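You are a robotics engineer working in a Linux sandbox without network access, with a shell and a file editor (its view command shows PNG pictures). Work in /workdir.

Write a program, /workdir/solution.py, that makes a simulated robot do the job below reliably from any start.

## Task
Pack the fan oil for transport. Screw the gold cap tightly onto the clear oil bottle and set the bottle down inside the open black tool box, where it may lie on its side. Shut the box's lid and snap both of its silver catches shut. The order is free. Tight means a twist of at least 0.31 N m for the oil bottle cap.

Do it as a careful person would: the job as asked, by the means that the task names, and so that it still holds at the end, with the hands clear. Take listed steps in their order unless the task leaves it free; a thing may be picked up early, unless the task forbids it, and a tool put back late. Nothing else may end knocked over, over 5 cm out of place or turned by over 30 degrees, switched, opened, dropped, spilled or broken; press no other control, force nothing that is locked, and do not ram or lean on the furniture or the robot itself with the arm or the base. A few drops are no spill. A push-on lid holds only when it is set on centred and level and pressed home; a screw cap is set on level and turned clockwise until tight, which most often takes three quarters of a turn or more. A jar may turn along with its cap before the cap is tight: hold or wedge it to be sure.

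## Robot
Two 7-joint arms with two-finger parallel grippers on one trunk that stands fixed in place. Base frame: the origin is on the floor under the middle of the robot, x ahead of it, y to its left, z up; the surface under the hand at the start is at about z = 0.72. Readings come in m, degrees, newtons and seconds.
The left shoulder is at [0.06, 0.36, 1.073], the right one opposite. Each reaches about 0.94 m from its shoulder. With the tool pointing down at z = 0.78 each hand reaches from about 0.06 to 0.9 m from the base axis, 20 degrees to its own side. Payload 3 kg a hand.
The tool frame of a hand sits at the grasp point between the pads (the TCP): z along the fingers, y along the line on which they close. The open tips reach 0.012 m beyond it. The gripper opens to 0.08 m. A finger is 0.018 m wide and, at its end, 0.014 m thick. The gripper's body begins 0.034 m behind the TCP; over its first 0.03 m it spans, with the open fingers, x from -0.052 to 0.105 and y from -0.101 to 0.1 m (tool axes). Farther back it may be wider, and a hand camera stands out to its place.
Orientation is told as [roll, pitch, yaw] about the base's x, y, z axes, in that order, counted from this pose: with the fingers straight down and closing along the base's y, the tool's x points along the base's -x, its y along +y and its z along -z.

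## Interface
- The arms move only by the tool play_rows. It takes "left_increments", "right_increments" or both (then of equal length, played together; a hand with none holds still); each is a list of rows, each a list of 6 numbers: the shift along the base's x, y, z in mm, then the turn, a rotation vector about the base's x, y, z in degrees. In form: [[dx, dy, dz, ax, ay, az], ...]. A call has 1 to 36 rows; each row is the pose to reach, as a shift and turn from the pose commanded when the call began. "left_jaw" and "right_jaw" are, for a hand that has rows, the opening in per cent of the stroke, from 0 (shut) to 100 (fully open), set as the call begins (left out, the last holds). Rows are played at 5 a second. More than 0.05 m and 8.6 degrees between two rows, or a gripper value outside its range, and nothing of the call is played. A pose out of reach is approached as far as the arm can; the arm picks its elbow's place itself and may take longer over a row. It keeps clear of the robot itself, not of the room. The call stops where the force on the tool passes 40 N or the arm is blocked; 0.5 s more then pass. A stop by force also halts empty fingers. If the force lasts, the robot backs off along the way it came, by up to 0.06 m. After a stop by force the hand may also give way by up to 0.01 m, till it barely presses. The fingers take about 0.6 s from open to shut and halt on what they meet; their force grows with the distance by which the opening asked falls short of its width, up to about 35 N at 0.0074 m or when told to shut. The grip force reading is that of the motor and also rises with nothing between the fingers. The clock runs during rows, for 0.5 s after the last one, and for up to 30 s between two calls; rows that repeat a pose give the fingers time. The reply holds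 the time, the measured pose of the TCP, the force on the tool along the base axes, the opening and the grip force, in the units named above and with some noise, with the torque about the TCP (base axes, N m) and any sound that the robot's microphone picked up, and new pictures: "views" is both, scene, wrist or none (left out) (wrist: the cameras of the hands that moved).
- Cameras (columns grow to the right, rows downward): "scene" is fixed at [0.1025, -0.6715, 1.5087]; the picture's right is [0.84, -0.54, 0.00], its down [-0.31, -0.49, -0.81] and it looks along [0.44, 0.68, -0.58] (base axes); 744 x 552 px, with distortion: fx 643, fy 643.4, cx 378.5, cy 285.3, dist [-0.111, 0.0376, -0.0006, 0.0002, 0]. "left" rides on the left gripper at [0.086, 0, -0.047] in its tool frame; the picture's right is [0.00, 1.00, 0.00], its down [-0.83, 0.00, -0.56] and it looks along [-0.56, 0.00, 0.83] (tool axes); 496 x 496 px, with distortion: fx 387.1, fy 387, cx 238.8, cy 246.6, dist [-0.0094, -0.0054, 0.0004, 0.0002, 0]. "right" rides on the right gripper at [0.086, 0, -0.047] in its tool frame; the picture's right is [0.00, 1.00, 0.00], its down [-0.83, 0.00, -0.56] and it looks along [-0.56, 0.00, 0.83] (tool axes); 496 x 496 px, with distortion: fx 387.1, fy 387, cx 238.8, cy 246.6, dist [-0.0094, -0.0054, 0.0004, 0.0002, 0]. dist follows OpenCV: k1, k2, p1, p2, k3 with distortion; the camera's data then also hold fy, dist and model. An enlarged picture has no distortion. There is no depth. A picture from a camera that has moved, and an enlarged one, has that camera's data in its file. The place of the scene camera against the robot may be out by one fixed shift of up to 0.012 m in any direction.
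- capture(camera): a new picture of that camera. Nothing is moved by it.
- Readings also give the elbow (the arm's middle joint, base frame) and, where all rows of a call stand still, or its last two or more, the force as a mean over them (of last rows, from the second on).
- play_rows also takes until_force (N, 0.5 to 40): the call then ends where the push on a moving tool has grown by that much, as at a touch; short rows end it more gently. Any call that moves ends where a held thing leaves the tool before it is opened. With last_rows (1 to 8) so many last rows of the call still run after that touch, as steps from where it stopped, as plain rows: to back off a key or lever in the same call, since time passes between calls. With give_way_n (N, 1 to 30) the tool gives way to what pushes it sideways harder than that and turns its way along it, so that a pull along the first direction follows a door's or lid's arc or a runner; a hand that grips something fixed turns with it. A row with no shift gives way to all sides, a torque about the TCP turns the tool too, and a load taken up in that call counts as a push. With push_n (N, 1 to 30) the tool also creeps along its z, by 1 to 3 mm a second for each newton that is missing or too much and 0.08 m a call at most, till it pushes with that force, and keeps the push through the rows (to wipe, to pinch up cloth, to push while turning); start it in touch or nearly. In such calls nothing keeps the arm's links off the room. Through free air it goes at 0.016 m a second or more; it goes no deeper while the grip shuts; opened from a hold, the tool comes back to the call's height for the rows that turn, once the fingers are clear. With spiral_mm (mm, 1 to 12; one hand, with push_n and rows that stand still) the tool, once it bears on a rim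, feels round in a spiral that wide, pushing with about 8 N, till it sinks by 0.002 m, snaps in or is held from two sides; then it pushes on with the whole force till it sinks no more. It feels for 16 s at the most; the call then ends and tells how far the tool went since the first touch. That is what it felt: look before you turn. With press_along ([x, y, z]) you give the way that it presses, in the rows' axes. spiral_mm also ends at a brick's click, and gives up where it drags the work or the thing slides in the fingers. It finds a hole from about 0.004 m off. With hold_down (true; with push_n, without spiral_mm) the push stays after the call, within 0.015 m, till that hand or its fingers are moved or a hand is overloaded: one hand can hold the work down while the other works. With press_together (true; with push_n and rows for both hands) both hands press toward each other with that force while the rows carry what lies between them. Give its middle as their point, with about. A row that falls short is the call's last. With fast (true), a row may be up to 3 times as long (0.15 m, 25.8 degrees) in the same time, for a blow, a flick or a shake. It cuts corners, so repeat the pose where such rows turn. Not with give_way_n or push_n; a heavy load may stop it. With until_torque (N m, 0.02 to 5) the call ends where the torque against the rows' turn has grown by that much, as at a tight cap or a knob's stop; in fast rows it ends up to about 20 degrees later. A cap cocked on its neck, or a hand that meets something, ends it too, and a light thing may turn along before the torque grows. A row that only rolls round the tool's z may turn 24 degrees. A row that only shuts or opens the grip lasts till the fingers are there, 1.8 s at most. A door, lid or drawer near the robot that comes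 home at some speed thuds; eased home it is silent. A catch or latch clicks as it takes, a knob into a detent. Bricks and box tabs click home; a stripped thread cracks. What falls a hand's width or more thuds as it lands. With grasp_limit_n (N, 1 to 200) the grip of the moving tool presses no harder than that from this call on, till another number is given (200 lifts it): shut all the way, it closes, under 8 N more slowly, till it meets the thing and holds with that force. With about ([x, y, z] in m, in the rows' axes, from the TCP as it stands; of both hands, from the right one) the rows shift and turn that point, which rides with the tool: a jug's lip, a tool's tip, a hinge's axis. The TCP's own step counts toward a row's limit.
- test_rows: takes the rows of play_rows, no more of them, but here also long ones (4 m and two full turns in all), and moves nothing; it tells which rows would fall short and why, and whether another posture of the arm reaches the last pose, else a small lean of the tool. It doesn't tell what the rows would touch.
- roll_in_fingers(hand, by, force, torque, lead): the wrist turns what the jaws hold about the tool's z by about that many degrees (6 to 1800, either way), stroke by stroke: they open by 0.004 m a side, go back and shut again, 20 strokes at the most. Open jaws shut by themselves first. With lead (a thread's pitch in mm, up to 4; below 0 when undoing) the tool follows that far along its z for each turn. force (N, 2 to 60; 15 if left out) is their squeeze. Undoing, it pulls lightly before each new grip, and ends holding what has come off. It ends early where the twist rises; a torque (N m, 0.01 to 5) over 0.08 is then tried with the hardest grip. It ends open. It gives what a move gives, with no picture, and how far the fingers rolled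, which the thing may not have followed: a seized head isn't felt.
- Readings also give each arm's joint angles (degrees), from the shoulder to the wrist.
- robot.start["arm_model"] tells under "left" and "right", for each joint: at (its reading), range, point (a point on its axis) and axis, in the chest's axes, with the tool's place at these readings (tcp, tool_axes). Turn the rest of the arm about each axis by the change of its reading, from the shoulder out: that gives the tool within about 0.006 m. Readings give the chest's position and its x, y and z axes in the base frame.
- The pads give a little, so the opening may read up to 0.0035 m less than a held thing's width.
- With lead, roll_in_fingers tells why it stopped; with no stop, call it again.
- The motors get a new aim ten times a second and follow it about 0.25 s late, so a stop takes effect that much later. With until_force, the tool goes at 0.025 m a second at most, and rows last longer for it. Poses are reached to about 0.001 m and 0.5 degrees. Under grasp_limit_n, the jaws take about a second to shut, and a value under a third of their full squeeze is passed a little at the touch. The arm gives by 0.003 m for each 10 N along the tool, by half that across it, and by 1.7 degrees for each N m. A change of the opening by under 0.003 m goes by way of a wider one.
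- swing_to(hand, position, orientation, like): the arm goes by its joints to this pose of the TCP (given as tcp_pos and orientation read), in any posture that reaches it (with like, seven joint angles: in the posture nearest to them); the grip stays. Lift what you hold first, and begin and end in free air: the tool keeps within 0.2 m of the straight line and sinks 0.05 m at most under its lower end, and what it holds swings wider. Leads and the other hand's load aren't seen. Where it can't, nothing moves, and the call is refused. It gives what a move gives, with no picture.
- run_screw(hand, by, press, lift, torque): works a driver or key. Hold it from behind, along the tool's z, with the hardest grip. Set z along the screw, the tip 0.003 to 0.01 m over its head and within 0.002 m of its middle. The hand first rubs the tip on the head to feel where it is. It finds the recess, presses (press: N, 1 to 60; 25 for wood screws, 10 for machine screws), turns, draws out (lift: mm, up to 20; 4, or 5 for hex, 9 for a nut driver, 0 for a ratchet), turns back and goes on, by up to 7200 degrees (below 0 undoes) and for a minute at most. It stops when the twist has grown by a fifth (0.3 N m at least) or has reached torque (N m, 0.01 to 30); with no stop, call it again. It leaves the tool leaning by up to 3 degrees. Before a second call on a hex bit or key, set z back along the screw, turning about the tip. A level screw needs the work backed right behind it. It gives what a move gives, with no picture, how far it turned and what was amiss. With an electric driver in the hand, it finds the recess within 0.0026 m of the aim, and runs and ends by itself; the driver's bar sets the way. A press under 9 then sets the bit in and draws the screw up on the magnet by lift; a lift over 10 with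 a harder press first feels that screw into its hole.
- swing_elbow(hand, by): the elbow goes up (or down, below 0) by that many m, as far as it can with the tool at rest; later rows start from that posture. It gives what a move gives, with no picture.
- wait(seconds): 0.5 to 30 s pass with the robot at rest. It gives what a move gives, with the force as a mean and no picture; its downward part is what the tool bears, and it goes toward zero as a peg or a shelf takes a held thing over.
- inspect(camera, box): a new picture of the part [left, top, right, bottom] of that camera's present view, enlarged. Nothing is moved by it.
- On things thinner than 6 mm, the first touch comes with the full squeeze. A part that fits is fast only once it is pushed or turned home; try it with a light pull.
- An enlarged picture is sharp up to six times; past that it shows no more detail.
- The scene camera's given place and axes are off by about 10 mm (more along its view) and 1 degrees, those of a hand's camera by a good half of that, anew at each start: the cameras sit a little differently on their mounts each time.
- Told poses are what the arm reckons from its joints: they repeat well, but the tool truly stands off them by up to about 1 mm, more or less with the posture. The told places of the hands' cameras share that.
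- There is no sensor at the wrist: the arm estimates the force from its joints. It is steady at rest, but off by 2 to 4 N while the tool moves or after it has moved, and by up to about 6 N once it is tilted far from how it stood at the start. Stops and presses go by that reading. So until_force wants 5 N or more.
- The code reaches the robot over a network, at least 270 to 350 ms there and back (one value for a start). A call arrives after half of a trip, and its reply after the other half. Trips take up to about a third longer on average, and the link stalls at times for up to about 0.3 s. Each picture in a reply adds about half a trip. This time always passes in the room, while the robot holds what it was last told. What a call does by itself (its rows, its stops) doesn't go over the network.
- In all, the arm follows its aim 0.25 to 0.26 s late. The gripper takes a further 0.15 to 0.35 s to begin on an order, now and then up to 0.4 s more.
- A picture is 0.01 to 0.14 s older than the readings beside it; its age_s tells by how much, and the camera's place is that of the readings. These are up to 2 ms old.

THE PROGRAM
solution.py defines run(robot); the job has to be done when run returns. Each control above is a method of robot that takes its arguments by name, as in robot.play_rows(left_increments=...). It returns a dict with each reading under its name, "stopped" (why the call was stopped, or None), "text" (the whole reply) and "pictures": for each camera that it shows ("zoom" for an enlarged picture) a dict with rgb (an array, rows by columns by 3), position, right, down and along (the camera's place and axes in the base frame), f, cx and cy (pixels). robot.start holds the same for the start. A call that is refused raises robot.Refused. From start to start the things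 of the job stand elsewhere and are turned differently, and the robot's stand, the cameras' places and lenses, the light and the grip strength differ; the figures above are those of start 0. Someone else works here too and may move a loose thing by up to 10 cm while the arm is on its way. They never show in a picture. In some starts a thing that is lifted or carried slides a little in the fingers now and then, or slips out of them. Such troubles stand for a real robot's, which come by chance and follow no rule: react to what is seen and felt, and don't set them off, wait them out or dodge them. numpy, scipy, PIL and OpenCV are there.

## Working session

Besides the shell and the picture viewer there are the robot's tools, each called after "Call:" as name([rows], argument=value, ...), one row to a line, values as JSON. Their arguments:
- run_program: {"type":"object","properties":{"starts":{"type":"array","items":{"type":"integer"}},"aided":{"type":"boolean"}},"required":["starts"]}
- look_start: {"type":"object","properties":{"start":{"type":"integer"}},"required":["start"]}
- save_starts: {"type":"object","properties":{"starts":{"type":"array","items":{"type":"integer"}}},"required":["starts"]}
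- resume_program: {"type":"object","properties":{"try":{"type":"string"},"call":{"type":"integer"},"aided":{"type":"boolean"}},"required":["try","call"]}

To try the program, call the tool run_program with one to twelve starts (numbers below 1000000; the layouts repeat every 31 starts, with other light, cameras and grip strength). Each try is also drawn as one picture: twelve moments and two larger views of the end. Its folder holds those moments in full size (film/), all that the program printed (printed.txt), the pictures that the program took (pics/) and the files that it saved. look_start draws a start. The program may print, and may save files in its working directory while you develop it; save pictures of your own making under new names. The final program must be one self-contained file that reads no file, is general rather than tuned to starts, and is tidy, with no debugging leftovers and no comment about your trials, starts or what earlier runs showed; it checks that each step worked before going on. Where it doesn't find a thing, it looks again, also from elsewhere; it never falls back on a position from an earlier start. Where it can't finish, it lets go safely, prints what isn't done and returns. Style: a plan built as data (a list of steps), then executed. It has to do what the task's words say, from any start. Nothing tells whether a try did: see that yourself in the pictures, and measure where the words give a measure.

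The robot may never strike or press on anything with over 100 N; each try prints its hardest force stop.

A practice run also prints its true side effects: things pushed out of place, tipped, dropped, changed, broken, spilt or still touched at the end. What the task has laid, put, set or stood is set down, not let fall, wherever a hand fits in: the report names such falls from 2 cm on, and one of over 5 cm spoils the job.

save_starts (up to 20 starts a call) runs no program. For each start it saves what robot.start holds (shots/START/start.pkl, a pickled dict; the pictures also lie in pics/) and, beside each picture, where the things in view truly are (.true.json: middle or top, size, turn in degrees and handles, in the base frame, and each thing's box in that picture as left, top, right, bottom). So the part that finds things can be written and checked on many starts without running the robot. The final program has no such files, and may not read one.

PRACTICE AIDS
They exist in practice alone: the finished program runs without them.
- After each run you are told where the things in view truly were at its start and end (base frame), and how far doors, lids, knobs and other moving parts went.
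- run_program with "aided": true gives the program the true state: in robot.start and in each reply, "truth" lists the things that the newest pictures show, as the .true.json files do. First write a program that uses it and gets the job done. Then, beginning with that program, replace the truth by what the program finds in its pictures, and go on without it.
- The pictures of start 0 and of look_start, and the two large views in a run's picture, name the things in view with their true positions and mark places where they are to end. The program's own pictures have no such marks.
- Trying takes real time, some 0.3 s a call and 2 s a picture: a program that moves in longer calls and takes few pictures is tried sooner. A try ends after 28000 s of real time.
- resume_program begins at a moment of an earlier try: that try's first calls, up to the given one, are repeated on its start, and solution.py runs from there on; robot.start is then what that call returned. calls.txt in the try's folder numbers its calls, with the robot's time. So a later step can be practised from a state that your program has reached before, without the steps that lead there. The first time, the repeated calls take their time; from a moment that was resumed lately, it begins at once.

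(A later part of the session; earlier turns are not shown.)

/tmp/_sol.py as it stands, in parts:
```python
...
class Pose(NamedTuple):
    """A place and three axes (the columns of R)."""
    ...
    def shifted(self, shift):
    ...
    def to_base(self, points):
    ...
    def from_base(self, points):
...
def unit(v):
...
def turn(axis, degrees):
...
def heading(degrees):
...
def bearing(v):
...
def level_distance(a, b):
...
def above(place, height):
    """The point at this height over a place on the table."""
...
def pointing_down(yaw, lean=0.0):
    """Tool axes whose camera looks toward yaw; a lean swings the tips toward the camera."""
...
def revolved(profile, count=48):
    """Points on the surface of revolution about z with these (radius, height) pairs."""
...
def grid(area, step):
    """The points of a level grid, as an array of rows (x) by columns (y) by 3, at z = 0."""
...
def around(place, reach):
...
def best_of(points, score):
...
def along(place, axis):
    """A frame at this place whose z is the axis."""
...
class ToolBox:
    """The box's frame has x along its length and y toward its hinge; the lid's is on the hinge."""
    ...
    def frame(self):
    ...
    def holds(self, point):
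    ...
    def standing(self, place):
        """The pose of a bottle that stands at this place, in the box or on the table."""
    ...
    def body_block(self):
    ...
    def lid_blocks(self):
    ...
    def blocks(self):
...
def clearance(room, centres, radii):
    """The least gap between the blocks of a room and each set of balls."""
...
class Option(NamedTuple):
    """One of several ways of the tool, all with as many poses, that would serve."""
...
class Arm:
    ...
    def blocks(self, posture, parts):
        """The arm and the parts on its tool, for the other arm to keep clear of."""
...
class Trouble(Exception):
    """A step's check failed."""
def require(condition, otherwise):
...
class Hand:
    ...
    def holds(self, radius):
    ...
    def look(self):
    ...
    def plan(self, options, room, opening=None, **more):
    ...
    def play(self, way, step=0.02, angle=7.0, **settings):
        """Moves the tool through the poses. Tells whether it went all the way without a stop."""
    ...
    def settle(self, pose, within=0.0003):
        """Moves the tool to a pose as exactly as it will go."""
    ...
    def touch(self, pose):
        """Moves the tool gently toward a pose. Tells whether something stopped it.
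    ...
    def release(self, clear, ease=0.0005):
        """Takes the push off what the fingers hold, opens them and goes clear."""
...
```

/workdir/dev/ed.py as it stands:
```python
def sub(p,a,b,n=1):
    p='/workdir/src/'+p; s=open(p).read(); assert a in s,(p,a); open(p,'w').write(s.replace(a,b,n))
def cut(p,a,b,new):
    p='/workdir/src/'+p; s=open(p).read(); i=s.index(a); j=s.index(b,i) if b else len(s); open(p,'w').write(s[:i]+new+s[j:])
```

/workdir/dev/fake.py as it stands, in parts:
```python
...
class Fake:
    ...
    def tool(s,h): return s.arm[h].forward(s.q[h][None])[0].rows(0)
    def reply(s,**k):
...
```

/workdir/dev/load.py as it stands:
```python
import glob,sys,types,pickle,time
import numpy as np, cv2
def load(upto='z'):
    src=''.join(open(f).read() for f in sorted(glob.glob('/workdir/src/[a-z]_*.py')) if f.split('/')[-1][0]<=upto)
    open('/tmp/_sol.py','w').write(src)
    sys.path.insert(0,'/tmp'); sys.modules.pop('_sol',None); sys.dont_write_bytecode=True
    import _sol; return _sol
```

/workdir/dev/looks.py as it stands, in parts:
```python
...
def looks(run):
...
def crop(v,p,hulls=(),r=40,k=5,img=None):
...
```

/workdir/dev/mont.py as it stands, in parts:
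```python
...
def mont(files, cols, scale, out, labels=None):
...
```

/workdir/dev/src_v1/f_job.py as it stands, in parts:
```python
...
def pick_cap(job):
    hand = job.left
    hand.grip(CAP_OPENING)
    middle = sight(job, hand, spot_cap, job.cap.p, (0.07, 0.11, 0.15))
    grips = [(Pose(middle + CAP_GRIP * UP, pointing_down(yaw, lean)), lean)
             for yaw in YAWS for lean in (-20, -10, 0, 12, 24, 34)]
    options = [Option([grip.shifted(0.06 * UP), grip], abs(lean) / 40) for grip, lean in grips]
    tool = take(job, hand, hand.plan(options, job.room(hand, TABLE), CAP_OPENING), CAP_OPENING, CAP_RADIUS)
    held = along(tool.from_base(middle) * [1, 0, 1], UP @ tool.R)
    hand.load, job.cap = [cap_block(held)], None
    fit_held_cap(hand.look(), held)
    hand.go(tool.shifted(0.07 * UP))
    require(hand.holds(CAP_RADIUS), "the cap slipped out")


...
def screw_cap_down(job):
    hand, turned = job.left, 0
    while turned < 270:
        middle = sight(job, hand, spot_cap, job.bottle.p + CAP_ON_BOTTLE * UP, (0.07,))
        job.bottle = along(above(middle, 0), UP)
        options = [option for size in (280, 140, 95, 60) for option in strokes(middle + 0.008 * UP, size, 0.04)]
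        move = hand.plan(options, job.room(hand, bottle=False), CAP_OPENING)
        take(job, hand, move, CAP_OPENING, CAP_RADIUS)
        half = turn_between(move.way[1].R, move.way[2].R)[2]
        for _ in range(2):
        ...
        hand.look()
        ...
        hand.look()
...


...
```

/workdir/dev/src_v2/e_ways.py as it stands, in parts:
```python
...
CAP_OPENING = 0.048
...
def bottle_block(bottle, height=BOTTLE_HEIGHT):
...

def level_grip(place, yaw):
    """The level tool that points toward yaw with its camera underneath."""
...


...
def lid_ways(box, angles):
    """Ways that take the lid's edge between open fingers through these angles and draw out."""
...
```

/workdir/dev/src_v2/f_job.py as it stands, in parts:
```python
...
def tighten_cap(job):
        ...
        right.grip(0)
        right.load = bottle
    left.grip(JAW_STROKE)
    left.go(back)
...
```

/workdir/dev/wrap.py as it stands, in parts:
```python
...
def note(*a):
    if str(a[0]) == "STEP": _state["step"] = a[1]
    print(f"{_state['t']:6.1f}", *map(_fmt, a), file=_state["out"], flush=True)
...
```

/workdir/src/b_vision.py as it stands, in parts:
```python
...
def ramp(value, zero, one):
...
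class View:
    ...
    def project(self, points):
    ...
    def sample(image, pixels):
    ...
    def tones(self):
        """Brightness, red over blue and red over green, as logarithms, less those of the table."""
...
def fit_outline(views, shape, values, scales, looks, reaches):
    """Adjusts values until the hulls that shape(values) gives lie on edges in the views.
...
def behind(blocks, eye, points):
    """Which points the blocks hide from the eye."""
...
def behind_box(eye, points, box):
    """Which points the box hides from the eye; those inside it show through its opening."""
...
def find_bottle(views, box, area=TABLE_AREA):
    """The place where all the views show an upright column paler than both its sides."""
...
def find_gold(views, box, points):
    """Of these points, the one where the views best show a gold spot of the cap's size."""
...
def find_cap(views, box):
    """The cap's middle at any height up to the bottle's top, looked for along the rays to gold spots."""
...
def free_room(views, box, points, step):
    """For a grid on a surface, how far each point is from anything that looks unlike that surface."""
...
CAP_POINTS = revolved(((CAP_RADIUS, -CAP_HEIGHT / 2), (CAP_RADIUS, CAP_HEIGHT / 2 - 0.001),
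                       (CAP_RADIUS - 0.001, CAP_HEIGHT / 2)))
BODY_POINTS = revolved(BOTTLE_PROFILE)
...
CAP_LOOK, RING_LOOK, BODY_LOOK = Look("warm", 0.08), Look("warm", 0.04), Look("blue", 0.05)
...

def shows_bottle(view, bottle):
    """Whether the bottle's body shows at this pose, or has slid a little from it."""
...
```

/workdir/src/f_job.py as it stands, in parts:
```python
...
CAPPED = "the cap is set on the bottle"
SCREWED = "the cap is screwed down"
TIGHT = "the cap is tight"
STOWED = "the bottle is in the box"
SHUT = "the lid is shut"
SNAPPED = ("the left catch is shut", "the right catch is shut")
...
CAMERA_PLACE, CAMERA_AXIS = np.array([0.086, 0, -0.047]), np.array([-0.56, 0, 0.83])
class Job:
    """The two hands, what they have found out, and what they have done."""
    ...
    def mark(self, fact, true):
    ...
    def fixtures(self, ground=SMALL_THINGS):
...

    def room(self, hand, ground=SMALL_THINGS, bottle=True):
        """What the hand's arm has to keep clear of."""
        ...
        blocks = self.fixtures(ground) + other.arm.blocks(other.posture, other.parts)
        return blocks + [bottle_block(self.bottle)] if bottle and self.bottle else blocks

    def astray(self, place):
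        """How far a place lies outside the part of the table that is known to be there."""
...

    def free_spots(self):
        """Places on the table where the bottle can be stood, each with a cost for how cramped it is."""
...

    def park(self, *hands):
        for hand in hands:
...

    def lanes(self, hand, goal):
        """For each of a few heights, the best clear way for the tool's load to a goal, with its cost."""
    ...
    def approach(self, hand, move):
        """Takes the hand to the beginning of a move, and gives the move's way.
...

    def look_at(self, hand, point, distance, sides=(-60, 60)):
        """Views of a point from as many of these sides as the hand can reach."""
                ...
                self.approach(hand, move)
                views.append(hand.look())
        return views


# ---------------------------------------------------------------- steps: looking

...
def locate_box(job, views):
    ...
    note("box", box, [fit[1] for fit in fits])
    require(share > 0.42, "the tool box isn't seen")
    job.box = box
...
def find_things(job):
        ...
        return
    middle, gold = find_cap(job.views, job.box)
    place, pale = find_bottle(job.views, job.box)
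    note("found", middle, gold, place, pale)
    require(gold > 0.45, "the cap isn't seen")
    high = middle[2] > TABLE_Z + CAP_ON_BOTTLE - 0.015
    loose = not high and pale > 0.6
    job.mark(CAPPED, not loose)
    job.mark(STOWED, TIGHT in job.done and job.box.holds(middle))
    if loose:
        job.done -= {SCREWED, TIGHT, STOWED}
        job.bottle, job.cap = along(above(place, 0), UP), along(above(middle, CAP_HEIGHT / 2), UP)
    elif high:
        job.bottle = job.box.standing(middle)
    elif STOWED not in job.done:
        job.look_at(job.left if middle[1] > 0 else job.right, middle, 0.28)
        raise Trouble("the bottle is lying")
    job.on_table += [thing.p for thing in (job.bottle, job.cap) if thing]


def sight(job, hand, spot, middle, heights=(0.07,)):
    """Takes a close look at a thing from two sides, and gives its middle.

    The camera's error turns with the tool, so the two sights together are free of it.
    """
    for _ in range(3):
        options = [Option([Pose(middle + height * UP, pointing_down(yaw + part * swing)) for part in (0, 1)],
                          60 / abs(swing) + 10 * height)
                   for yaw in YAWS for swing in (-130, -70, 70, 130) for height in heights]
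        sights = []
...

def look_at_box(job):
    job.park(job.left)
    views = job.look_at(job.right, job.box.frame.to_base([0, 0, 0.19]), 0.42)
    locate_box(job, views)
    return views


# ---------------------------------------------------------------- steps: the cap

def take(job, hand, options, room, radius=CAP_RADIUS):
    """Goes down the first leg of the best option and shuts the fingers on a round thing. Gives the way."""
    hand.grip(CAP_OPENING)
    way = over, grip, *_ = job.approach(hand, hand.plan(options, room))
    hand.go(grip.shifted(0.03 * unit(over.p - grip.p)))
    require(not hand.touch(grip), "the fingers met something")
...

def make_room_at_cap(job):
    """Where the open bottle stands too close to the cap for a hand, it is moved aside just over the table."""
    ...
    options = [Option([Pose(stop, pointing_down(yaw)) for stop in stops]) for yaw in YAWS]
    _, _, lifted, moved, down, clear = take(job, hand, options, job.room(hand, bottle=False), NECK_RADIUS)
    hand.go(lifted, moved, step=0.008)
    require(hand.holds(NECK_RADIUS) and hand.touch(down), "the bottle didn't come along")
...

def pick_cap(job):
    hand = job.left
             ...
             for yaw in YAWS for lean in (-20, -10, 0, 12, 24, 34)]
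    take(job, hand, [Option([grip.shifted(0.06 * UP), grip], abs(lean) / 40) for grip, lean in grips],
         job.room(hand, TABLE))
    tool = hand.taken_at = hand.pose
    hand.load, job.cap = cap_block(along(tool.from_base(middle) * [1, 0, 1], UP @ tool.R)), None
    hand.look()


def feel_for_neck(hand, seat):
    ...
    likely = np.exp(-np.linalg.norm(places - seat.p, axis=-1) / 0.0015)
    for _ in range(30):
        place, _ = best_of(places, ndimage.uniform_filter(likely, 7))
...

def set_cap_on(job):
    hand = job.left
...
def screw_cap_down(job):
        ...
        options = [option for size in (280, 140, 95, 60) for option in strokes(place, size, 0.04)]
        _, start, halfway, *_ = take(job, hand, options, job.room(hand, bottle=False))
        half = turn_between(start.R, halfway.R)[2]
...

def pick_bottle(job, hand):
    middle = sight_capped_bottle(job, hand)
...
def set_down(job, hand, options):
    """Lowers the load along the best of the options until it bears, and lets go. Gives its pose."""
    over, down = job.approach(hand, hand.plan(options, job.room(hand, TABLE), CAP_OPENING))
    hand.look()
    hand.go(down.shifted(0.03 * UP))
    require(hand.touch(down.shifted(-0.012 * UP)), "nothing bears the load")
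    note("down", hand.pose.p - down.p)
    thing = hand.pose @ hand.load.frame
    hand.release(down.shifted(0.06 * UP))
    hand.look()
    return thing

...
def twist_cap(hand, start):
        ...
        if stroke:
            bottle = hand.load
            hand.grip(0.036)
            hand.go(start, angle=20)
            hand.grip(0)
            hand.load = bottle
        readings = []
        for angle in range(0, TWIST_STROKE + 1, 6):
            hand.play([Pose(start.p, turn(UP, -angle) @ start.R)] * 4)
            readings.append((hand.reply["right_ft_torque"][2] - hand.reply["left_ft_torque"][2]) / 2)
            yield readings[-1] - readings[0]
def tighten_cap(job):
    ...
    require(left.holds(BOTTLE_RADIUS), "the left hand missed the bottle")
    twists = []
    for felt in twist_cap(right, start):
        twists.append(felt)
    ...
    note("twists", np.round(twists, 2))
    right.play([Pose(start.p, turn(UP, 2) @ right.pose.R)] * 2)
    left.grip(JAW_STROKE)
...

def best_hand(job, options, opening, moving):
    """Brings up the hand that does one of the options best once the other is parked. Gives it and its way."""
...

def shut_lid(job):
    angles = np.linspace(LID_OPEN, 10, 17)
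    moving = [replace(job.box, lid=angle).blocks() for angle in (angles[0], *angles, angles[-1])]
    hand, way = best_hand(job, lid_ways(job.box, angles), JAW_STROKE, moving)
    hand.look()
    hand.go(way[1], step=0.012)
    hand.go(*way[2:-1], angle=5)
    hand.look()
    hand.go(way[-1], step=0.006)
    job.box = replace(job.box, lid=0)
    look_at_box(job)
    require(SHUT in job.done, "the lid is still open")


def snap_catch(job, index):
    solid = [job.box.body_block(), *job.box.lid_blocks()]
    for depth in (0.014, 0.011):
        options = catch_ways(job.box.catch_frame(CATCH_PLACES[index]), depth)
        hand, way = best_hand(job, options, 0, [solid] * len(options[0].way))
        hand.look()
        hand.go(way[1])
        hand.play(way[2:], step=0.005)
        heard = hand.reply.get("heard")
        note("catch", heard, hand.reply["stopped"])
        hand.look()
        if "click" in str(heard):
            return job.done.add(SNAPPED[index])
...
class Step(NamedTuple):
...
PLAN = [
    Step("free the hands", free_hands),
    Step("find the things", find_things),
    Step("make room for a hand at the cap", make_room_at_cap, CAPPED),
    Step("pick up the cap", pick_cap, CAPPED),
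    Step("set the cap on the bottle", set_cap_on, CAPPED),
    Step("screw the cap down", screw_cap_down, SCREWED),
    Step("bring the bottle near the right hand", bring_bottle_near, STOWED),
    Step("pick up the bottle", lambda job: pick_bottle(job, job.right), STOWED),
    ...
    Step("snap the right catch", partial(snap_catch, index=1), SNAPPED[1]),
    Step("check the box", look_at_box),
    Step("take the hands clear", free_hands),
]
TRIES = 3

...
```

```bash
cd /workdir/dev && python3 - <<'E'
from ed import *
sub('f_job.py',"share > 0.42","share > 0.38")
sub('e_ways.py','def level_grip','''def raising_ways(foot, yaw, length, angle, spots):
    """Ways that take the cap, which is a length from a foot toward yaw, and turn that line up by an angle.

    The foot goes just over the table to one of the (place, cost) spots. The last pose is clear of the cap.
    """
    grips = [(0, lean) for lean in (20, 32, 40, 46)] + [(180, lean) for lean in (0, -10, -20)]
    options = []
    for (facing, lean), swing, (spot, cost) in itertools.product(grips, range(-150, 151, 50), spots):
        grip = Pose(length * heading(yaw) + (TABLE_Z + 0.0195 - foot[2]) * UP, pointing_down(yaw + facing, lean))
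        way = [Pose(foot + part * (spot - foot) + (0.008 + 0.02 * part * (1 - part)) * UP,
                    turn(UP, swing * part ** 2) @ turn(heading(yaw - 90), angle * part)) @ grip
               for part in np.linspace(0, 1, 7)]
        grip, clear = grip.shifted(foot), way[-1].shifted(-0.06 * way[-1].R[:, 2])
        options.append(Option([grip.shifted(0.07 * UP), grip, *way, clear], cost + abs(swing) / 300))
    return options


def level_grip''')
cut('f_job.py','def best_hand','def shut_lid','')
sub('f_job.py','''    def lanes(self''','''    def best_hand(self, options, fixed, opening, moving=None):
        """The hand that does one of the options best, and its move. The other hand is parked."""
        plans = []
        for hand in self.hands:
            other = self.other(hand)
            move = hand.plan(options, fixed + other.arm.blocks(other.home, other.parts), opening, moving=moving)
            if move:
                plans.append((move.cost, hand, move))
        require(plans, "neither hand can get there")
        note("hands", [(plan[1].name, plan[0]) for plan in plans])
        _, hand, move = min(plans, key=itemgetter(0))
        self.park(self.other(hand))
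        hand.grip(opening)
        return hand, move

    def lanes(self''')
sub('f_job.py',"""    hand, way = best_hand(job, lid_ways(job.box, angles), JAW_STROKE, moving)
    hand.look()
""","""    hand, move = job.best_hand(lid_ways(job.box, angles), [*FIXTURES, SMALL_THINGS], JAW_STROKE, moving)
    way = job.approach(hand, move)
    note(hand.look() and "")
""")
sub('f_job.py',"""    hand.go(*way[2:-1], angle=5)
    hand.look()
""","""    hand.go(*way[2:-1], angle=5)
    note(hand.look() and "")
""")
sub('f_job.py',"""    solid = [job.box.body_block(), *job.box.lid_blocks()]""","""    fixed = [*FIXTURES, SMALL_THINGS, job.box.body_block(), *job.box.lid_blocks()]""")
sub('f_job.py',"""        hand, way = best_hand(job, options, 0, [solid] * len(options[0].way))
        hand.look()
""","""        hand, move = job.best_hand(options, fixed, 0)
        way = job.approach(hand, move)
        note(hand.look() and "")
""")
sub('f_job.py',"""        note("catch", heard, hand.reply["stopped"])
        hand.look()
""","""        note("catch", heard, hand.reply["stopped"], hand.look() and "")
""")
sub('f_job.py','''def take(job, hand, options, room, radius=CAP_RADIUS):
    """Goes down the first leg of the best option and shuts the fingers on a round thing. Gives the way."""
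    hand.grip(CAP_OPENING)
    way = over, grip, *_ = job.approach(hand, hand.plan(options, room))
''','''def take(job, hand, move, radius=CAP_RADIUS):
    """Goes down the first leg of a move and shuts the fingers on a round thing. Gives the move's way."""
    hand.grip(CAP_OPENING)
    way = over, grip, *_ = job.approach(hand, move)
''')
sub('f_job.py',"""    _, _, lifted, moved, down, clear = take(job, hand, options, job.room(hand, bottle=False), NECK_RADIUS)
""","""    move = hand.plan(options, job.room(hand, bottle=False), CAP_OPENING)
    _, _, lifted, moved, down, clear = take(job, hand, move, NECK_RADIUS)
""")
sub('f_job.py',"""    take(job, hand, [Option([grip.shifted(0.06 * UP), grip], abs(lean) / 40) for grip, lean in grips],
         job.room(hand, TABLE))
""","""    options = [Option([grip.shifted(0.06 * UP), grip], abs(lean) / 40) for grip, lean in grips]
    take(job, hand, hand.plan(options, job.room(hand, TABLE)))
""")
sub('f_job.py',"""UP @ tool.R)), None
    hand.look()
""","""UP @ tool.R)), None
""")
sub('f_job.py',"take(job, hand, options, job.room(hand, bottle=False))","take(job, hand, hand.plan(options, job.room(hand, bottle=False), CAP_OPENING))",2)
sub('f_job.py',"""    hand.look()
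    require(feel_for_neck""","""    note(hand.look() and "")
    require(feel_for_neck""")
sub('f_job.py',"""    hand.look()
    hand.go(down.shifted""","""    note(hand.look() and "")
    hand.go(down.shifted""")
sub('f_job.py',"""    hand.look()
    return thing""","""    return thing""")
sub('f_job.py','''def make_room_at_cap''','''def turn_up(job, options):
    """Takes the cap along the best of some raising ways, lowers it until it bears, and lets go."""
    hand, move = job.best_hand(options, job.fixtures(TABLE) + job.standing_bottle(), CAP_OPENING)
    _, _, *raised, clear = take(job, hand, move)
    hand.go(*raised, step=0.012, angle=5)
    note(hand.look() and "")
    require(hand.holds(CAP_RADIUS) and hand.touch(raised[-1].shifted(-0.025 * UP)), "it didn't come along")
    hand.release(clear)


def make_room_at_cap''')
sub('f_job.py','''        return blocks + [bottle_block(self.bottle)] if bottle and self.bottle else blocks
''','''        return blocks + self.standing_bottle() if bottle else blocks
''')
sub('f_job.py','''    def room(self, hand''','''    def standing_bottle(self):
        return [bottle_block(self.bottle)] if self.bottle else []

    def room(self, hand''')
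E
cat > hook_capturn.py <<'E'

def _tips(job):
    middle = job.cap.p
    for k in range(4):
        views = job.look_at(job.left, middle, 0.2)
        middle, gold = find_gold(views, job.box, grid(around(middle, 0.05), 0.001) + above((0, 0), 0.012))
        place, share = fit_outline(views, lambda v: [along(above(v, 0.012), heading(20) if k % 2 else UP).to_base(CAP_POINTS)], middle[:2], [0.001] * 2, [CAP_LOOK], (16, 8, 4, 3))
        middle = above(place, 0.012)
        note("cap", middle, gold, share)
        turn_up(job, raising_ways(middle, 20, 0, 62, [(above(middle, 0.016), 0)]))
    job.look_at(job.left, middle, 0.2)
PLAN[2:] = [Step("tips", _tips)]
TRIES = 1
E
cd ..; cat > build.sh <<'E'
#!/bin/bash
# dev build: ./build.sh [hookfile]; final build: ./build.sh final
cd /workdir
if [ "$1" = final ]; then cat src/[a-z]_*.py | grep -v '^ *note(' > solution.py; else cat src/[a-z]_*.py dev/wrap.py $1 > solution.py; fi
python3 -c "import ast;ast.parse(open('solution.py').read())" && wc -l solution.py; python3 -m pyflakes solution.py 2>/dev/null
E
sed -i 's/^    if str(a\[0\]) == "STEP"/    if len(a) == 1 and str(a[0]) == "": return\n&/' dev/wrap.py; ./build.sh dev/hook_capturn.py
```

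```text
1738 solution.py
```

Call:
run_program(starts=[1242,1269], aided=true)

```text
start 1242: the program ran to its end; ended at 219 s after 128 calls; force stops 0; side effects: none; picture: runs/024_start1242/film.png
truly, at the start (base frame, m): oil bottle middle [0.585, 0.072, 0.786], turned 58.0 degrees; tool box top [0.483, -0.215, 0.724], turned 97.0 degrees; tool box lid middle [0.31, -0.237, 0.938], turned to 105.0 degrees (shut 0.0, open 105.0); right tool box catch middle [0.596, -0.088, 0.828], turned to 60.1 degrees (shut 0.0, open 100.0); left tool box catch middle [0.624, -0.31, 0.828], turned to 60.1 degrees (shut 0.0, open 100.0)
truly, at the end (base frame, m): oil bottle middle [0.585, 0.072, 0.786], turned 58.0 degrees; tool box top [0.483, -0.215, 0.724], turned 97.0 degrees; tool box lid middle [0.31, -0.237, 0.938], turned to 105.0 degrees (shut 0.0, open 105.0); right tool box catch middle [0.596, -0.088, 0.828], turned to 60.1 degrees (shut 0.0, open 100.0); left tool box catch middle [0.624, -0.31, 0.828], turned to 60.1 degrees (shut 0.0, open 100.0); oil bottle cap middle [0.487, 0.264, 0.732], turned 145.0 degrees; grease brush middle [0.684, 0.35, 0.724], turned -90.0 degrees; spinner nut middle [0.75, 0.22, 0.733], turned -90.0 degrees; guard nut middle [0.77, 0.31, 0.728], turned -90.0 degrees; steel parts dish middle [0.73, 0.12, 0.733], turned -90.0 degrees; small oil cup middle [0.72, 0.45, 0.734], turned -90.0 degrees; pliers middle [0.51, -0.132, 0.732], turned -83.0 degrees; rim ring clip middle [0.844, 0.484, 0.727], turned to 80.0 degrees (shut 0.0, open 80.0); spanner middle [0.468, -0.136, 0.728], turned -83.0 degrees; tape measure middle [0.418, -0.143, 0.757], turned -83.0 degrees
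truly, parts that move: tool box lid turns from 0 (shut) to 105 (open) degrees: 105 at the start, 105 to 105 on the way, 105 at the end; right tool box catch turns from 0 (shut) to 100 (open) degrees: 60.1 at the start, 60.1 to 60.1 on the way, 60.1 at the end; left tool box catch turns from 0 (shut) to 100 (open) degrees: 60.1 at the start, 60.1 to 60.1 on the way, 60.1 at the end; left table drawer slides from 0 (shut) to 300 (open) mm: 0 at the start, 0 to 0 on the way, 0 at the end; rim ring clip turns from 0 (shut) to 80 (open) degrees: 80 at the start, 80 to 80 on the way, 80 at the end

start 1269: the program ran to its end; ended at 206 s after 119 calls; force stops 0; side effects: none; picture: runs/024_start1269/film.png
truly, at the start (base frame, m): oil bottle middle [0.545, 0.034, 0.786], turned -116.0 degrees; tool box top [0.605, -0.313, 0.724], turned -107.0 degrees; tool box lid middle [0.772, -0.363, 0.938], turned to 105.0 degrees (shut 0.0, open 105.0); right tool box catch middle [0.45, -0.383, 0.828], turned to 60.1 degrees (shut 0.0, open 100.0); left tool box catch middle [0.514, -0.169, 0.828], turned to 60.1 degrees (shut 0.0, open 100.0)
truly, at the end (base frame, m): oil bottle middle [0.545, 0.034, 0.786], turned -116.0 degrees; tool box top [0.605, -0.313, 0.724], turned -107.0 degrees; tool box lid middle [0.772, -0.363, 0.938], turned to 105.0 degrees (shut 0.0, open 105.0); right tool box catch middle [0.45, -0.383, 0.828], turned to 60.1 degrees (shut 0.0, open 100.0); left tool box catch middle [0.514, -0.169, 0.828], turned to 60.1 degrees (shut 0.0, open 100.0); oil bottle cap middle [0.531, 0.203, 0.732], turned -5.0 degrees; left table drawer middle [0.612, 0.207, 0.611], slid to 0.0 (shut 0.0, open 0.3); grease brush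 middle [0.734, 0.3, 0.724], turned -90.0 degrees; spinner nut middle [0.8, 0.17, 0.733], turned -90.0 degrees; steel parts dish middle [0.78, 0.07, 0.733], turned -90.0 degrees; guard nut middle [0.82, 0.26, 0.728], turned -90.0 degrees; small oil cup middle [0.77, 0.4, 0.734], turned -90.0 degrees; masking tape middle [0.637, -0.208, 0.736], turned 73.0 degrees
truly, parts that move: tool box lid turns from 0 (shut) to 105 (open) degrees: 105 at the start, 105 to 105 on the way, 105 at the end; right tool box catch turns from 0 (shut) to 100 (open) degrees: 60.1 at the start, 60.1 to 60.1 on the way, 60.1 at the end; left tool box catch turns from 0 (shut) to 100 (open) degrees: 60.1 at the start, 60.1 to 60.1 on the way, 60.1 at the end; left table drawer slides from 0 (shut) to 300 (open) mm: 0 at the start, 0 to 0 on the way, 0 at the end; rim ring clip turns from 0 (shut) to 80 (open) degrees: 80 at the start, 80 to 80 on the way, 80 at the end
```

```bash
cd /workdir/dev && cat > v1.py <<'E'
from looks import *
ims=[];lab=[]
for run in ('024_start1242','024_start1269'):
    for v in looks(run):
        if v.step=='tips' and v.width>0.04:
            t=v.T['oil bottle cap']; ims.append(crop(v,t['centre'],r=48,k=2.5)); lab.append(f"t{t['tilt']} y{t['yaw']:.0f}")
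mont(ims,5,1,'/tmp/m1.png',lab)
E
python3 v1.py
```

```text
(no output)
```

View /tmp/m1.png

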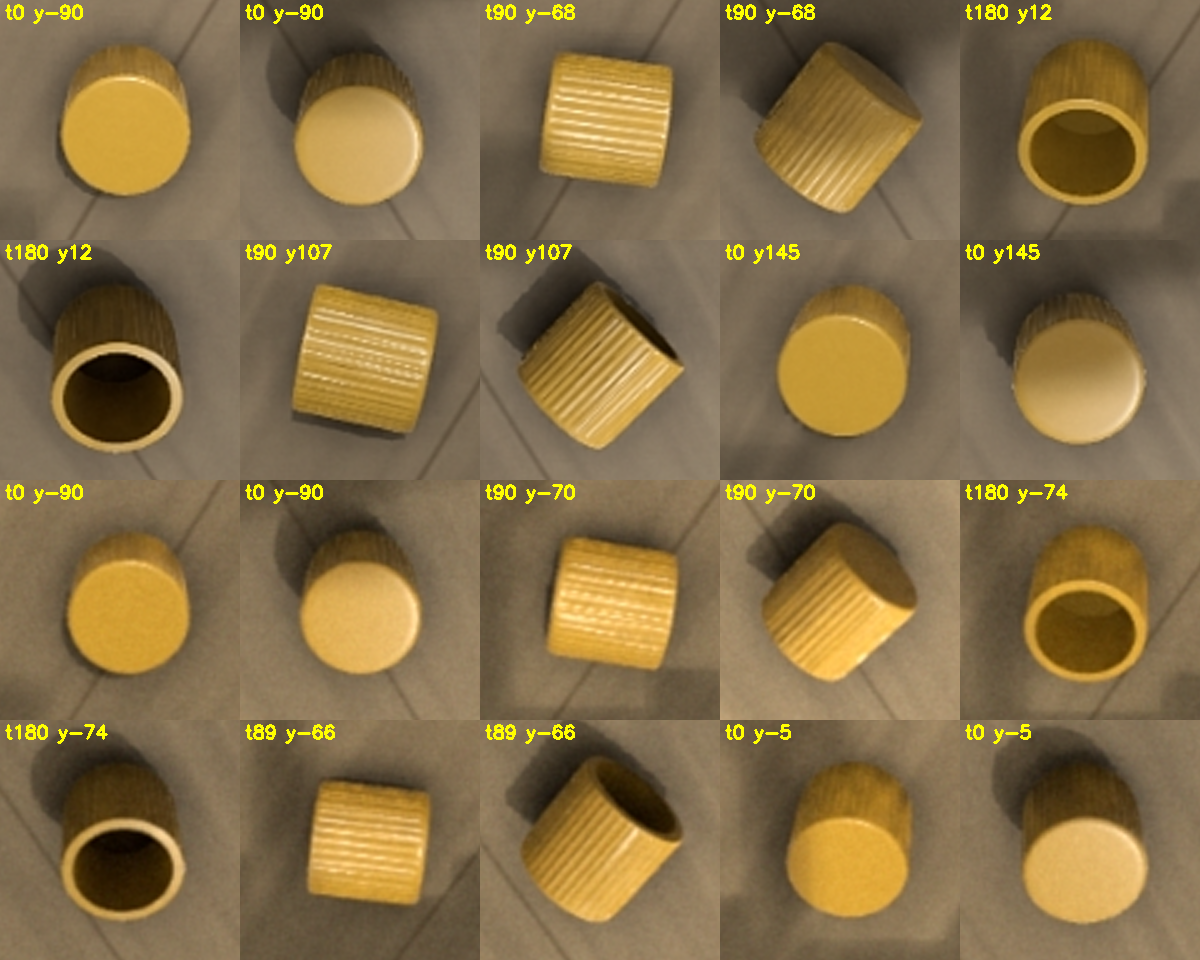

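```bash
cd /workdir/dev && python3 - <<'E'
from ed import *
sub('b_vision.py','def shows_bottle','''def on_table(values, height, tilt):
    """The pose at x and y whose z is tilted toward a yaw; these are the three values."""
    return Pose(above(values, height), turn(UP, values[2]) @ turn([0, 1, 0], tilt))


def fit_on_table(view, box, middle, height, attitudes, hulls, looks):
    """Of the (tilt, yaw) attitudes, fits the best for hulls round a cap near this point. Gives its pose or None."""
    middle, gold = find_gold([view], box, grid(around(middle, 0.1), 0.004) + above((0, 0), height))

    def fit(tilt, yaw):
        values, share = fit_outline([view], lambda v: [on_table(v, height, tilt).to_base(hull) for hull in hulls],
                                    [*middle[:2], yaw], [0.001, 0.001, 2], looks, (16, 8, 4, 3))
        note("  fit", tilt, yaw, values, share) if share > 0.5 else None
        return on_table(values, height, tilt), share

    pose, share = max(itertools.starmap(fit, attitudes), key=itemgetter(1))
    note("on table", pose.p, pose.R[:, 2], gold, share)
    return pose if gold > 0.3 and share > 0.4 else None


def spot_lying_bottle(view, box, middle):
    """The foot and axis of the bottle that lies with its cap near this point, or None."""
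    cap = fit_on_table(view, box, middle, BOTTLE_RADIUS, [(90, yaw) for yaw in range(0, 360, 12)],
                       [CAP_POINTS, BODY_POINTS - CAP_ON_BOTTLE * UP], [CAP_LOOK, BODY_LOOK])
    return cap and cap.shifted(-CAP_ON_BOTTLE * cap.R[:, 2])


def spot_loose_cap(view, box, middle):
    """The loose cap near this point, with z toward its closed end, or None. Its open end is darker than its rim."""
    cap = fit_on_table(view, box, middle, CAP_HEIGHT / 2, [(0, 0), *((90, yaw) for yaw in range(0, 180, 30))],
                       [CAP_POINTS], [CAP_LOOK])
    if not cap:
        return None
    end = along(cap.p, cap.R[:, 2] * cap.from_base(view.camera.p)[2])
    inside, rim = (view.sample(view.tones[0], view.project(end.to_base(revolved(((radius, CAP_HEIGHT / 2),)))))
                   for radius in (0.008, CAP_RADIUS - 0.001))
    note("hollow", np.median(rim - inside), np.percentile(rim - inside, [25, 75]), np.median(inside))
    return along(cap.p, -end.R[:, 2]) if np.median(rim - inside) > 0.2 else end


def shows_bottle''')
cut('f_job.py','    def look_at(self','# ---------------------------------------------------------------- steps: looking','''    def look_at(self, hand, point, distance, sides, leans=(0,)):
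        """Yields views of a point from those of these sides that the hand can reach."""
        self.park(self.other(hand))
        for side in sides:
            options = []
            for yaw, lean in itertools.product((-40, -20, 0, 20, 40), leans):
                R = pointing_down(side + yaw, lean)
                eye = point - distance * R @ CAMERA_AXIS
                if not behind_box(eye, point, self.box) and not behind(self.standing_bottle(), eye, point):
                    options.append(Option([Pose(eye - R @ CAMERA_PLACE, R)], abs(yaw) / 100))
            move = hand.plan(options, self.room(hand))
            if move:
                self.approach(hand, move)
                yield hand.look()


''')
cut('f_job.py','    middle, gold = find_cap(job.views, job.box)','def sight(','''    middle, gold = find_cap(job.views, job.box)
    note("found", middle, gold)
    require(gold > 0.45, "the cap isn't seen")
    high = middle[2] > TABLE_Z + CAP_ON_BOTTLE - 0.015
    job.mark(CAPPED, high or SCREWED in job.done)
    job.mark(STOWED, TIGHT in job.done and job.box.holds(middle))
    if high:
        job.bottle = job.box.standing(middle)
    else:
        job.cap = along(above(middle, CAP_HEIGHT / 2), UP)
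    if CAPPED not in job.done:
        place, pale = find_bottle(job.views, job.box)
        note("found", place, pale)
        require(pale > 0.6, "the bottle isn't seen")
        job.bottle = job.box.standing(place)
    job.on_table += [thing.p for thing in (job.bottle, job.cap) if thing]


def examine(job, hand, spot, middle, distance, side=0):
    """Looks at a thing on the table from one side after another until it is spotted, and gives its pose."""
    for view in job.look_at(hand, middle, distance, side + np.array([0, 180, 90, -90])):
        pose = spot(view, job.box, middle)
        if pose:
            return pose
    raise Trouble("it isn't seen from close by")


''')
cut('f_job.py','def look_at_box','# ---------------------------------------------------------------- steps: the cap','''def look_at_box(job):
    views = list(job.look_at(job.right, job.box.frame.to_base([0, 0, 0.19]), 0.42, (-60, 60), (0, 15)))
    locate_box(job, views)
    return views


''')
sub('f_job.py','def pick_cap','''def stand_cap_up(job):
    """Tips a cap that has fallen over, a quarter turn at a time, until it stands on its rim."""
    for _ in range(5):
        cap = job.cap = examine(job, job.left, spot_loose_cap, job.cap.p, 0.2)
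        if cap.R[2, 2] > 0.5:
            return
        yaws = YAWS[::2]
        if cap.R[2, 2] > -0.5:
            cap = examine(job, job.left, spot_loose_cap, cap.p, 0.2, bearing(cap.R[:, 2]))
            yaws = [bearing(cap.R[:, 2])]
        spots = [(cap.p + 0.004 * UP, 0)]
        turn_up(job, [option for yaw in yaws for option in raising_ways(cap.p, yaw, 0, 62, spots)])
    raise Trouble("the cap doesn't come to stand on its rim")


def pick_cap''')
sub('f_job.py','''    hand.release(clear)


def make_room_at_cap''','''    hand.release(clear)
    return raised[-1].p


def make_room_at_cap''')
sub('f_job.py',"lowers it until it bears, and lets go.\"\"\"\n    hand, move","lowers it until it bears, and lets go. Gives where.\"\"\"\n    hand, move")
sub('f_job.py','def pick_bottle','''def stand_bottle_up(job):
    """Raises the capped bottle if it has fallen over."""
    if job.bottle:
        return
    hand = min(job.hands, key=lambda hand: level_distance(hand.arm.points[0], job.cap.p))
    foot, axes = examine(job, hand, spot_lying_bottle, job.cap.p, 0.3)
    places = [above(foot + length * axes[:, 2], 0) for length in (0.02, 0.07, 0.12)]
    spots = [(place, job.cramped(place)) for place in places]
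    job.bottle = job.box.standing(turn_up(job, raising_ways(foot, bearing(axes[:, 2]), CAP_ON_BOTTLE, 90, spots)))


def pick_bottle''')
cut('f_job.py','    def free_spots','    def park','''    def cramped(self, place):
        """A cost for standing the bottle near the box or near where the table may end."""
        gap = clearance(self.box.blocks(), place + np.outer([0.1, 0.2, 0.3], UP), 0)
        return ramp(gap, 0.16, 0.03) + self.astray(place) / 0.03 if gap > 0.035 else np.inf

    def free_spots(self):
        """Places on the table where the bottle can be stood, each with a cost."""
        places = grid(TABLE_AREA, 0.01) + above((0, 0), 0)
        free = free_room(self.views, self.box, places + 0.005 * UP, 0.01)
        for place, room in zip(places[::2, ::2].reshape(-1, 3), free[::2, ::2].ravel()):
            if room > 0.035 and self.astray(place) < 0.04 and np.isfinite(self.cramped(place)):
                yield place, self.cramped(place) + ramp(room, 0.08, 0)

''')
cut('f_job.py','    for _ in range(30):','def set_cap_on','''    height = 0.028
    for _ in range(30):
        place, _ = best_of(places, ndimage.uniform_filter(likely, 7))
        hand.settle(Pose(place + (height + 0.0075) * UP, seat.R), within=0.0006)
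        hand.play([hand.pose.shifted(-(height + 0.0155) * UP)], step=0.003, until_force=6)
        note("seat", hand.pose.p - seat.p)
        height = hand.pose.p[2] - seat.p[2]
        if height < BOTTLE_HEIGHT - THREAD_HEIGHT - 0.004:
            return height > -0.005
        likely *= np.maximum(ramp(level_distance(places, hand.pose.p), 0.0005, 0.0011), 0.03)
        hand.play([hand.pose.shifted(0.006 * UP)])
    return False


''')
sub('f_job.py','''    hand.go(down.shifted(0.03 * UP))
    require(hand.touch(down.shifted(-0.012 * UP)), "nothing bears the load")
''','''    require(hand.touch(down.shifted(-0.012 * UP)), "nothing bears the load")
    require(hand.pose.p[2] < down.p[2] + 0.025, "something is in the way")
''')
sub('f_job.py',"    over, down = job.approach(hand, hand.plan(options, job.room(hand, TABLE)","    _, down = job.approach(hand, hand.plan(options, job.room(hand, TABLE)")
sub('f_job.py','''            bottle = hand.load
            hand.grip(0.036)
            hand.go(start, angle=20)
            hand.grip(0)
            hand.load = bottle
''','''            hand.grip(0.036)
            hand.go(start, angle=20)
            hand.grip(0)
''')
sub('f_job.py','''            hand.play([Pose(start.p, turn(UP, -angle) @ start.R)] * 4)
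''','''            if not hand.play([Pose(start.p, turn(UP, -angle) @ start.R)] * 4):
                break
''')
sub('f_job.py','''    twists = []
    for felt''','''    bottle, right.load, twists = right.load, None, []
    for felt''')
sub('f_job.py','''    right.play([Pose(start.p, turn(UP, 2)''','''    right.load = bottle
    right.play([Pose(start.p, turn(UP, 2)''')
sub('f_job.py','''    hand.go(way[1], step=0.012)
''','''    require(not hand.touch(way[1]), "the fingers met the lid")
''')
sub('f_job.py','''    job.box = replace(job.box, lid=0)
    look_at_box(job)
    require(SHUT in job.done, "the lid is still open")
''','''    job.box = replace(job.box, lid=0)
    check_lid(job)
''')
sub('f_job.py','''def shut_lid''','''def check_lid(job):
    look_at_box(job)
    require(SHUT in job.done, "the lid is open")


def shut_lid''')
sub('f_job.py','''    Step("pick up the cap"''','''    Step("see that the cap stands on its rim", stand_cap_up, CAPPED),
    Step("pick up the cap"''')
sub('f_job.py','''    Step("bring the bottle near''','''    Step("see that the bottle stands", stand_bottle_up, STOWED),
    Step("bring the bottle near''')
sub('f_job.py','Step("check the box", look_at_box)','Step("check the lid", check_lid)')
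cut('f_job.py','TRIES = 3',None,'''TRIES = 4


def run(robot):
    """Takes the steps in turn. After a trouble it begins again, leaving out what is done.

    When a step has used up its tries, only the last one is still taken.
    """
    job, steps, failed = Job(robot), list(PLAN), []
    while steps:
        step = steps.pop(0)
        try:
            if step.serves not in job.done:
                note("STEP", step.name)
                step.action(job)
        except (Trouble, robot.Refused, ValueError) as trouble:
            print(f"Couldn't {step.name}: {trouble}")
            note("TROUBLE", trouble, _tb.format_exc() if isinstance(trouble, ValueError) else "")
            failed.append(step)
            if failed.count(step) < TRIES:
                steps = list(PLAN)
            else:
                steps = steps[-1:]
            for hand in job.hands:
                hand.variety = 0.3 * failed.count(step)
    undone = [fact for fact in (TIGHT, STOWED, SHUT, *SNAPPED) if fact not in job.done]
    print("Not achieved: " + "; ".join(undone) if undone else "The oil is packed.")
''')
E
cat > t_capatt.py <<'E'
from looks import *
import glob,os
N=[]; S.note=lambda *a:N.append(a)
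for d in sorted(glob.glob('/workdir/runs/024*')+glob.glob('/workdir/runs/01[789]*')):
    a=looks(os.path.basename(d)); out=[]
    b=[v.T['tool box'] for v in a if 'centre' in v.T.get('tool box',{})][0]; box=S.ToolBox(*b['centre'][:2],b['yaw'])
    for v in a:
        if v.step in('tips','pick up the cap') and v.width>0.04:
            t=v.T['oil bottle cap']; N.clear(); c=S.spot_loose_cap(v,box,np.array(t['centre']))
            f=[n for n in N if n[0]=='  fit']; up=max([n[4] for n in f if n[1]==0]+[0]); ly=max([n[4] for n in f if n[1]==90]+[0]); h=[n for n in N if n[0]=='hollow']
            out.append(f"t{t['tilt']}>{np.degrees(np.arccos(c.R[2,2])):.0f}"+(f"y{S.bearing(c.R[:,2]):.0f}" if abs(c.R[2,2])<.5 else '')+f" {up:.2f}/{ly:.2f} h{h[0][1]:.2f}" if c else 'None')
    print(os.path.basename(d)[9:],' | '.join(out))
E
python3 t_capatt.py
```

```text
1 t0>0 0.83/0.62 h-0.07 | t0>0 0.92/0.68 h-0.03
10 t0>0 0.88/0.55 h-0.07 | t0>0 0.89/0.55 h-0.05
14 t0>90y169 0.59/0.67 h-0.02 | t0>0 0.80/0.74 h-0.02
19 t0>0 1.00/0.74 h-0.05 | t0>0 0.88/0.66 h-0.06
27 t0>0 0.83/0.75 h-0.03 | t0>0 0.97/0.80 h-0.02
6 t0>0 0.81/0.58 h-0.05 | t0>0 1.00/0.62 h-0.06
1002 t0>0 0.86/0.59 h-0.05 | t0>0 0.89/0.61 h-0.03
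1003 t0>0 0.99/0.64 h-0.03 | t0>0 0.91/0.61 h-0.00
1012 t0>0 0.98/0.68 h-0.02 | t0>0 0.91/0.66 h-0.02
1013 t0>0 0.88/0.54 h-0.06 | t0>0 0.97/0.71 h-0.11
1014 t0>0 0.94/0.70 h-0.06 | t0>0 0.94/0.78 h-0.01 | t0>0 0.95/0.73 h-0.03 | t0>0 0.98/0.72 h-0.01
1020 t0>0 0.90/0.72 h-0.03 | t0>0 0.97/0.70 h-0.02
1021 t0>0 0.92/0.71 h-0.03 | t0>0 0.95/0.62 h-0.04
1022 t0>0 1.00/0.65 h-0.04 | t0>0 0.79/0.62 h-0.02
1242 t0>0 0.84/0.61 h-0.05 | t0>0 0.87/0.64 h-0.02
1245 t0>0 1.00/0.67 h-0.01 | t0>0 0.99/0.68 h-0.01
1248 t0>0 0.85/0.68 h-0.06 | t0>0 0.87/0.72 h-0.07
1249 t0>0 1.00/0.71 h-0.07 | t0>0 0.89/0.70 h-0.06
1252 t0>0 0.94/0.72 h-0.02 | t0>0 0.98/0.61 h0.01
1253 t0>0 0.97/0.71 h-0.07 | t0>0 0.87/0.70 h-0.02
1255 t0>0 0.90/0.67 h-0.06 | t0>0 0.92/0.67 h-0.04
1256 t0>0 0.97/0.72 h-0.03 | t0>0 1.00/0.67 h-0.05
1257 t0>0 0.97/0.71 h-0.04 | t0>0 1.00/0.59 h-0.01
1262 t0>0 0.86/0.61 h-0.03 | t0>0 0.93/0.65 h-0.01
1269 t0>0 0.95/0.77 h-0.06 | t0>0 0.95/0.65 h-0.02
1270 t0>0 0.97/0.68 h-0.03 | t0>0 0.98/0.72 h-0.04Traceback (most recent call last):
  File "/workdir/dev/t_capatt.py", line 6, in <module>
    b=[v.T['tool box'] for v in a if 'centre' in v.T.get('tool box',{})][0]; box=S.ToolBox(*b['centre'][:2],b['yaw'])
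      ~~~~~~~~~~~~~~~~~~~~~~~~~~~~~~~~~~~~~~~~~~~~~~~~~~~~~~~~~~~~~~~~~~^^^
IndexError: list index out of range
```

```bash
cd /workdir/dev && cat >> looks.py <<'E'
def true_box(a,lid=105):
    b=[v.T['tool box'] for v in a if 'tool box' in v.T][0]; c=b.get('centre',b.get('top')); return S.ToolBox(c[0],c[1],b['yaw'],lid)
E
cat > t_capatt.py <<'E'
from looks import *
import glob,os
N=[]; S.note=lambda *a:N.append(a)
def ribs(v,p):
    patch=v.sample(v.tones[0],v.project(S.grid(S.around(p,0.005),0.0004)+S.above((0,0),0.024)))
    gx,gy=np.gradient(patch); z=np.mean((gx+1j*gy-np.mean(gx+1j*gy))**2)
    return np.sqrt(abs(z)),(np.degrees(np.angle(z))/2+90)%180
rows=[]
for d in sorted(sum([glob.glob(f'/workdir/runs/{p}*') for p in sys.argv[1:]],[])):
    a=looks(os.path.basename(d)); box=true_box(a)
    for i,v in enumerate(a):
        if v.step.startswith(('tips','pick up the cap','see that the cap')) and v.width>0.04:
            t=v.T['oil bottle cap']; N.clear(); c=S.spot_loose_cap(v,box,np.array(t['centre']))
            f=[n for n in N if n[0]=='  fit']; up=max([n[4] for n in f if n[1]==0]+[0]); ly=max([n[4] for n in f if n[1]==90]+[0]); h=[n for n in N if n[0]=='hollow']
            r=ribs(v,c.p)
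            if t['tilt']>5 or up-ly<0.12 or r[0]>0.006: print(os.path.basename(d),i,f"t{t['tilt']}>{np.degrees(np.arccos(c.R[2,2])):.0f}"+(f"y{S.bearing(c.R[:,2]):.0f}" if abs(c.R[2,2])<.5 else '')+f" {up:.2f}/{ly:.2f} h{h[0][1]:.2f} ribs %.4f %.0f"%r)
            rows.append((t['tilt'],r[0]))
print(np.percentile([r[1] for r in rows if r[0]<5],[50,90,100]))
E
python3 t_capatt.py 024 017 018 019
```

```text
017_start1 10 t0>0 0.83/0.62 h-0.07 ribs 0.0167 86
017_start1 11 t0>0 0.92/0.68 h-0.03 ribs 0.0124 125
017_start10 10 t0>0 0.88/0.55 h-0.07 ribs 0.0158 84
017_start10 11 t0>0 0.89/0.55 h-0.05 ribs 0.0122 124
017_start14 10 t0>90y169 0.59/0.67 h-0.02 ribs 0.0016 24
017_start14 11 t0>0 0.80/0.74 h-0.02 ribs 0.0014 117
017_start27 10 t0>0 0.83/0.75 h-0.03 ribs 0.0008 129
017_start6 11 t0>0 1.00/0.62 h-0.06 ribs 0.0077 97
018_start1002 11 t0>0 0.89/0.61 h-0.03 ribs 0.0124 125
018_start1013 10 t0>0 0.88/0.54 h-0.06 ribs 0.0123 86
018_start1014 10 t0>0 0.94/0.70 h-0.06 ribs 0.0077 83
018_start1014 11 t0>0 0.94/0.78 h-0.01 ribs 0.0118 125
019_start1242 10 t0>0 0.84/0.61 h-0.05 ribs 0.0164 85
019_start1242 11 t0>0 0.87/0.64 h-0.02 ribs 0.0165 126
019_start1248 12 t0>0 0.85/0.68 h-0.06 ribs 0.0099 120
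019_start1256 11 t0>0 1.00/0.67 h-0.05 ribs 0.0083 111
019_start1262 10 t0>0 0.86/0.61 h-0.03 ribs 0.0144 86
019_start1262 11 t0>0 0.93/0.65 h-0.01 ribs 0.0142 125
024_start1242 13 t90>90y-158 0.00/0.91 h-0.12 ribs 0.0386 25
024_start1242 14 t90>90y-159 0.55/0.82 h0.07 ribs 0.0275 25
024_start1242 16 t180>180 0.69/0.59 h0.68 ribs 0.0092 11
024_start1242 17 t180>180 0.67/0.56 h1.28 ribs 0.0269 168
024_start1242 19 t90>90y-163 0.00/0.94 h-0.10 ribs 0.0305 21
024_start1242 20 t90>90y16 0.00/0.77 h0.34 ribs 0.0405 22
024_start1269 13 t90>90y-166 0.00/0.82 h-0.07 ribs 0.0127 27
024_start1269 14 t90>90y-158 0.00/0.98 h0.05 ribs 0.0172 23
024_start1269 16 t180>180 0.69/0.63 h0.65 ribs 0.0134 25
024_start1269 17 t180>180 0.82/0.55 h1.26 ribs 0.0249 160
024_start1269 19 t89>90y33 0.00/0.72 h-0.06 ribs 0.0227 25
024_start1269 20 t89>90y21 0.52/0.87 h0.69 ribs 0.0197 27
[0.0021 0.0124 0.0167]
```

```bash
cd /workdir/dev && python3 - <<'E'
from ed import *
sub('b_vision.py','''    pose, share = max(itertools.starmap(fit, attitudes), key=itemgetter(1))
''','''    pose, share = max(itertools.starmap(fit, attitudes), key=lambda found: found[1] + 0.15 * found[0].R[2, 2])
''')
sub('b_vision.py','''    """Of the (tilt, yaw) attitudes, fits the best for hulls round a cap near this point. Gives its pose or None."""
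''','''    """The pose of a cap near this point at which the hulls in its frame fit the view, or None.

    It is fitted from each of the (tilt, yaw) attitudes; in doubt, an upright one is preferred.
    """
''')
cut('f_job.py','''    for _ in range(5):
        cap = job.cap''','''        spots = [(cap.p + 0.004''','''    for _ in range(5):
        cap = examine(job, job.left, spot_loose_cap, job.cap.p, 0.2)
        if abs(cap.R[2, 2]) < 0.5:
            cap = examine(job, job.left, spot_loose_cap, cap.p, 0.2, side=bearing(cap.R[:, 2]))
        job.cap = cap
        if cap.R[2, 2] > 0.5:
            return
        yaws = YAWS[::2] if cap.R[2, 2] < -0.5 else [bearing(cap.R[:, 2])]
''')
E
cat > hook_drop.py <<'E'

# test: the fingers let go once while the cap, and once while the bottle, is carried
_drops = {"cap": DROP_CAP, "bottle": DROP_BOTTLE}
_approach = Job.approach
def _dropping(self, hand, move):
    way = _approach(self, hand, move)
    if hand.load:
        kind = "cap" if hand.load.high[2] == 0 else "bottle"
        if _drops[kind]:
            _drops[kind] -= 1
            if not _drops[kind]:
                if kind == "bottle": hand.go(hand.pose._replace(R=turn(heading(1e5 * hand.pose.p[0]), 14) @ hand.pose.R))
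                else: hand.go(Pose(hand.pose.p + 0.05 * unit((hand.taken_at.p - hand.pose.p) * [1, 1, 0]), turn(heading(1e5 * hand.pose.p[0]), 14) @ hand.pose.R))
                hand.grip(0.05)
                raise Trouble("TEST DROP")
    return way
Job.approach = _dropping
E
cd ..; (echo; echo "DROP_CAP, DROP_BOTTLE = 0, 1"; cat dev/hook_drop.py) > /tmp/hook.py; ./build.sh /tmp/hook.py
```

```text
1839 solution.py
```

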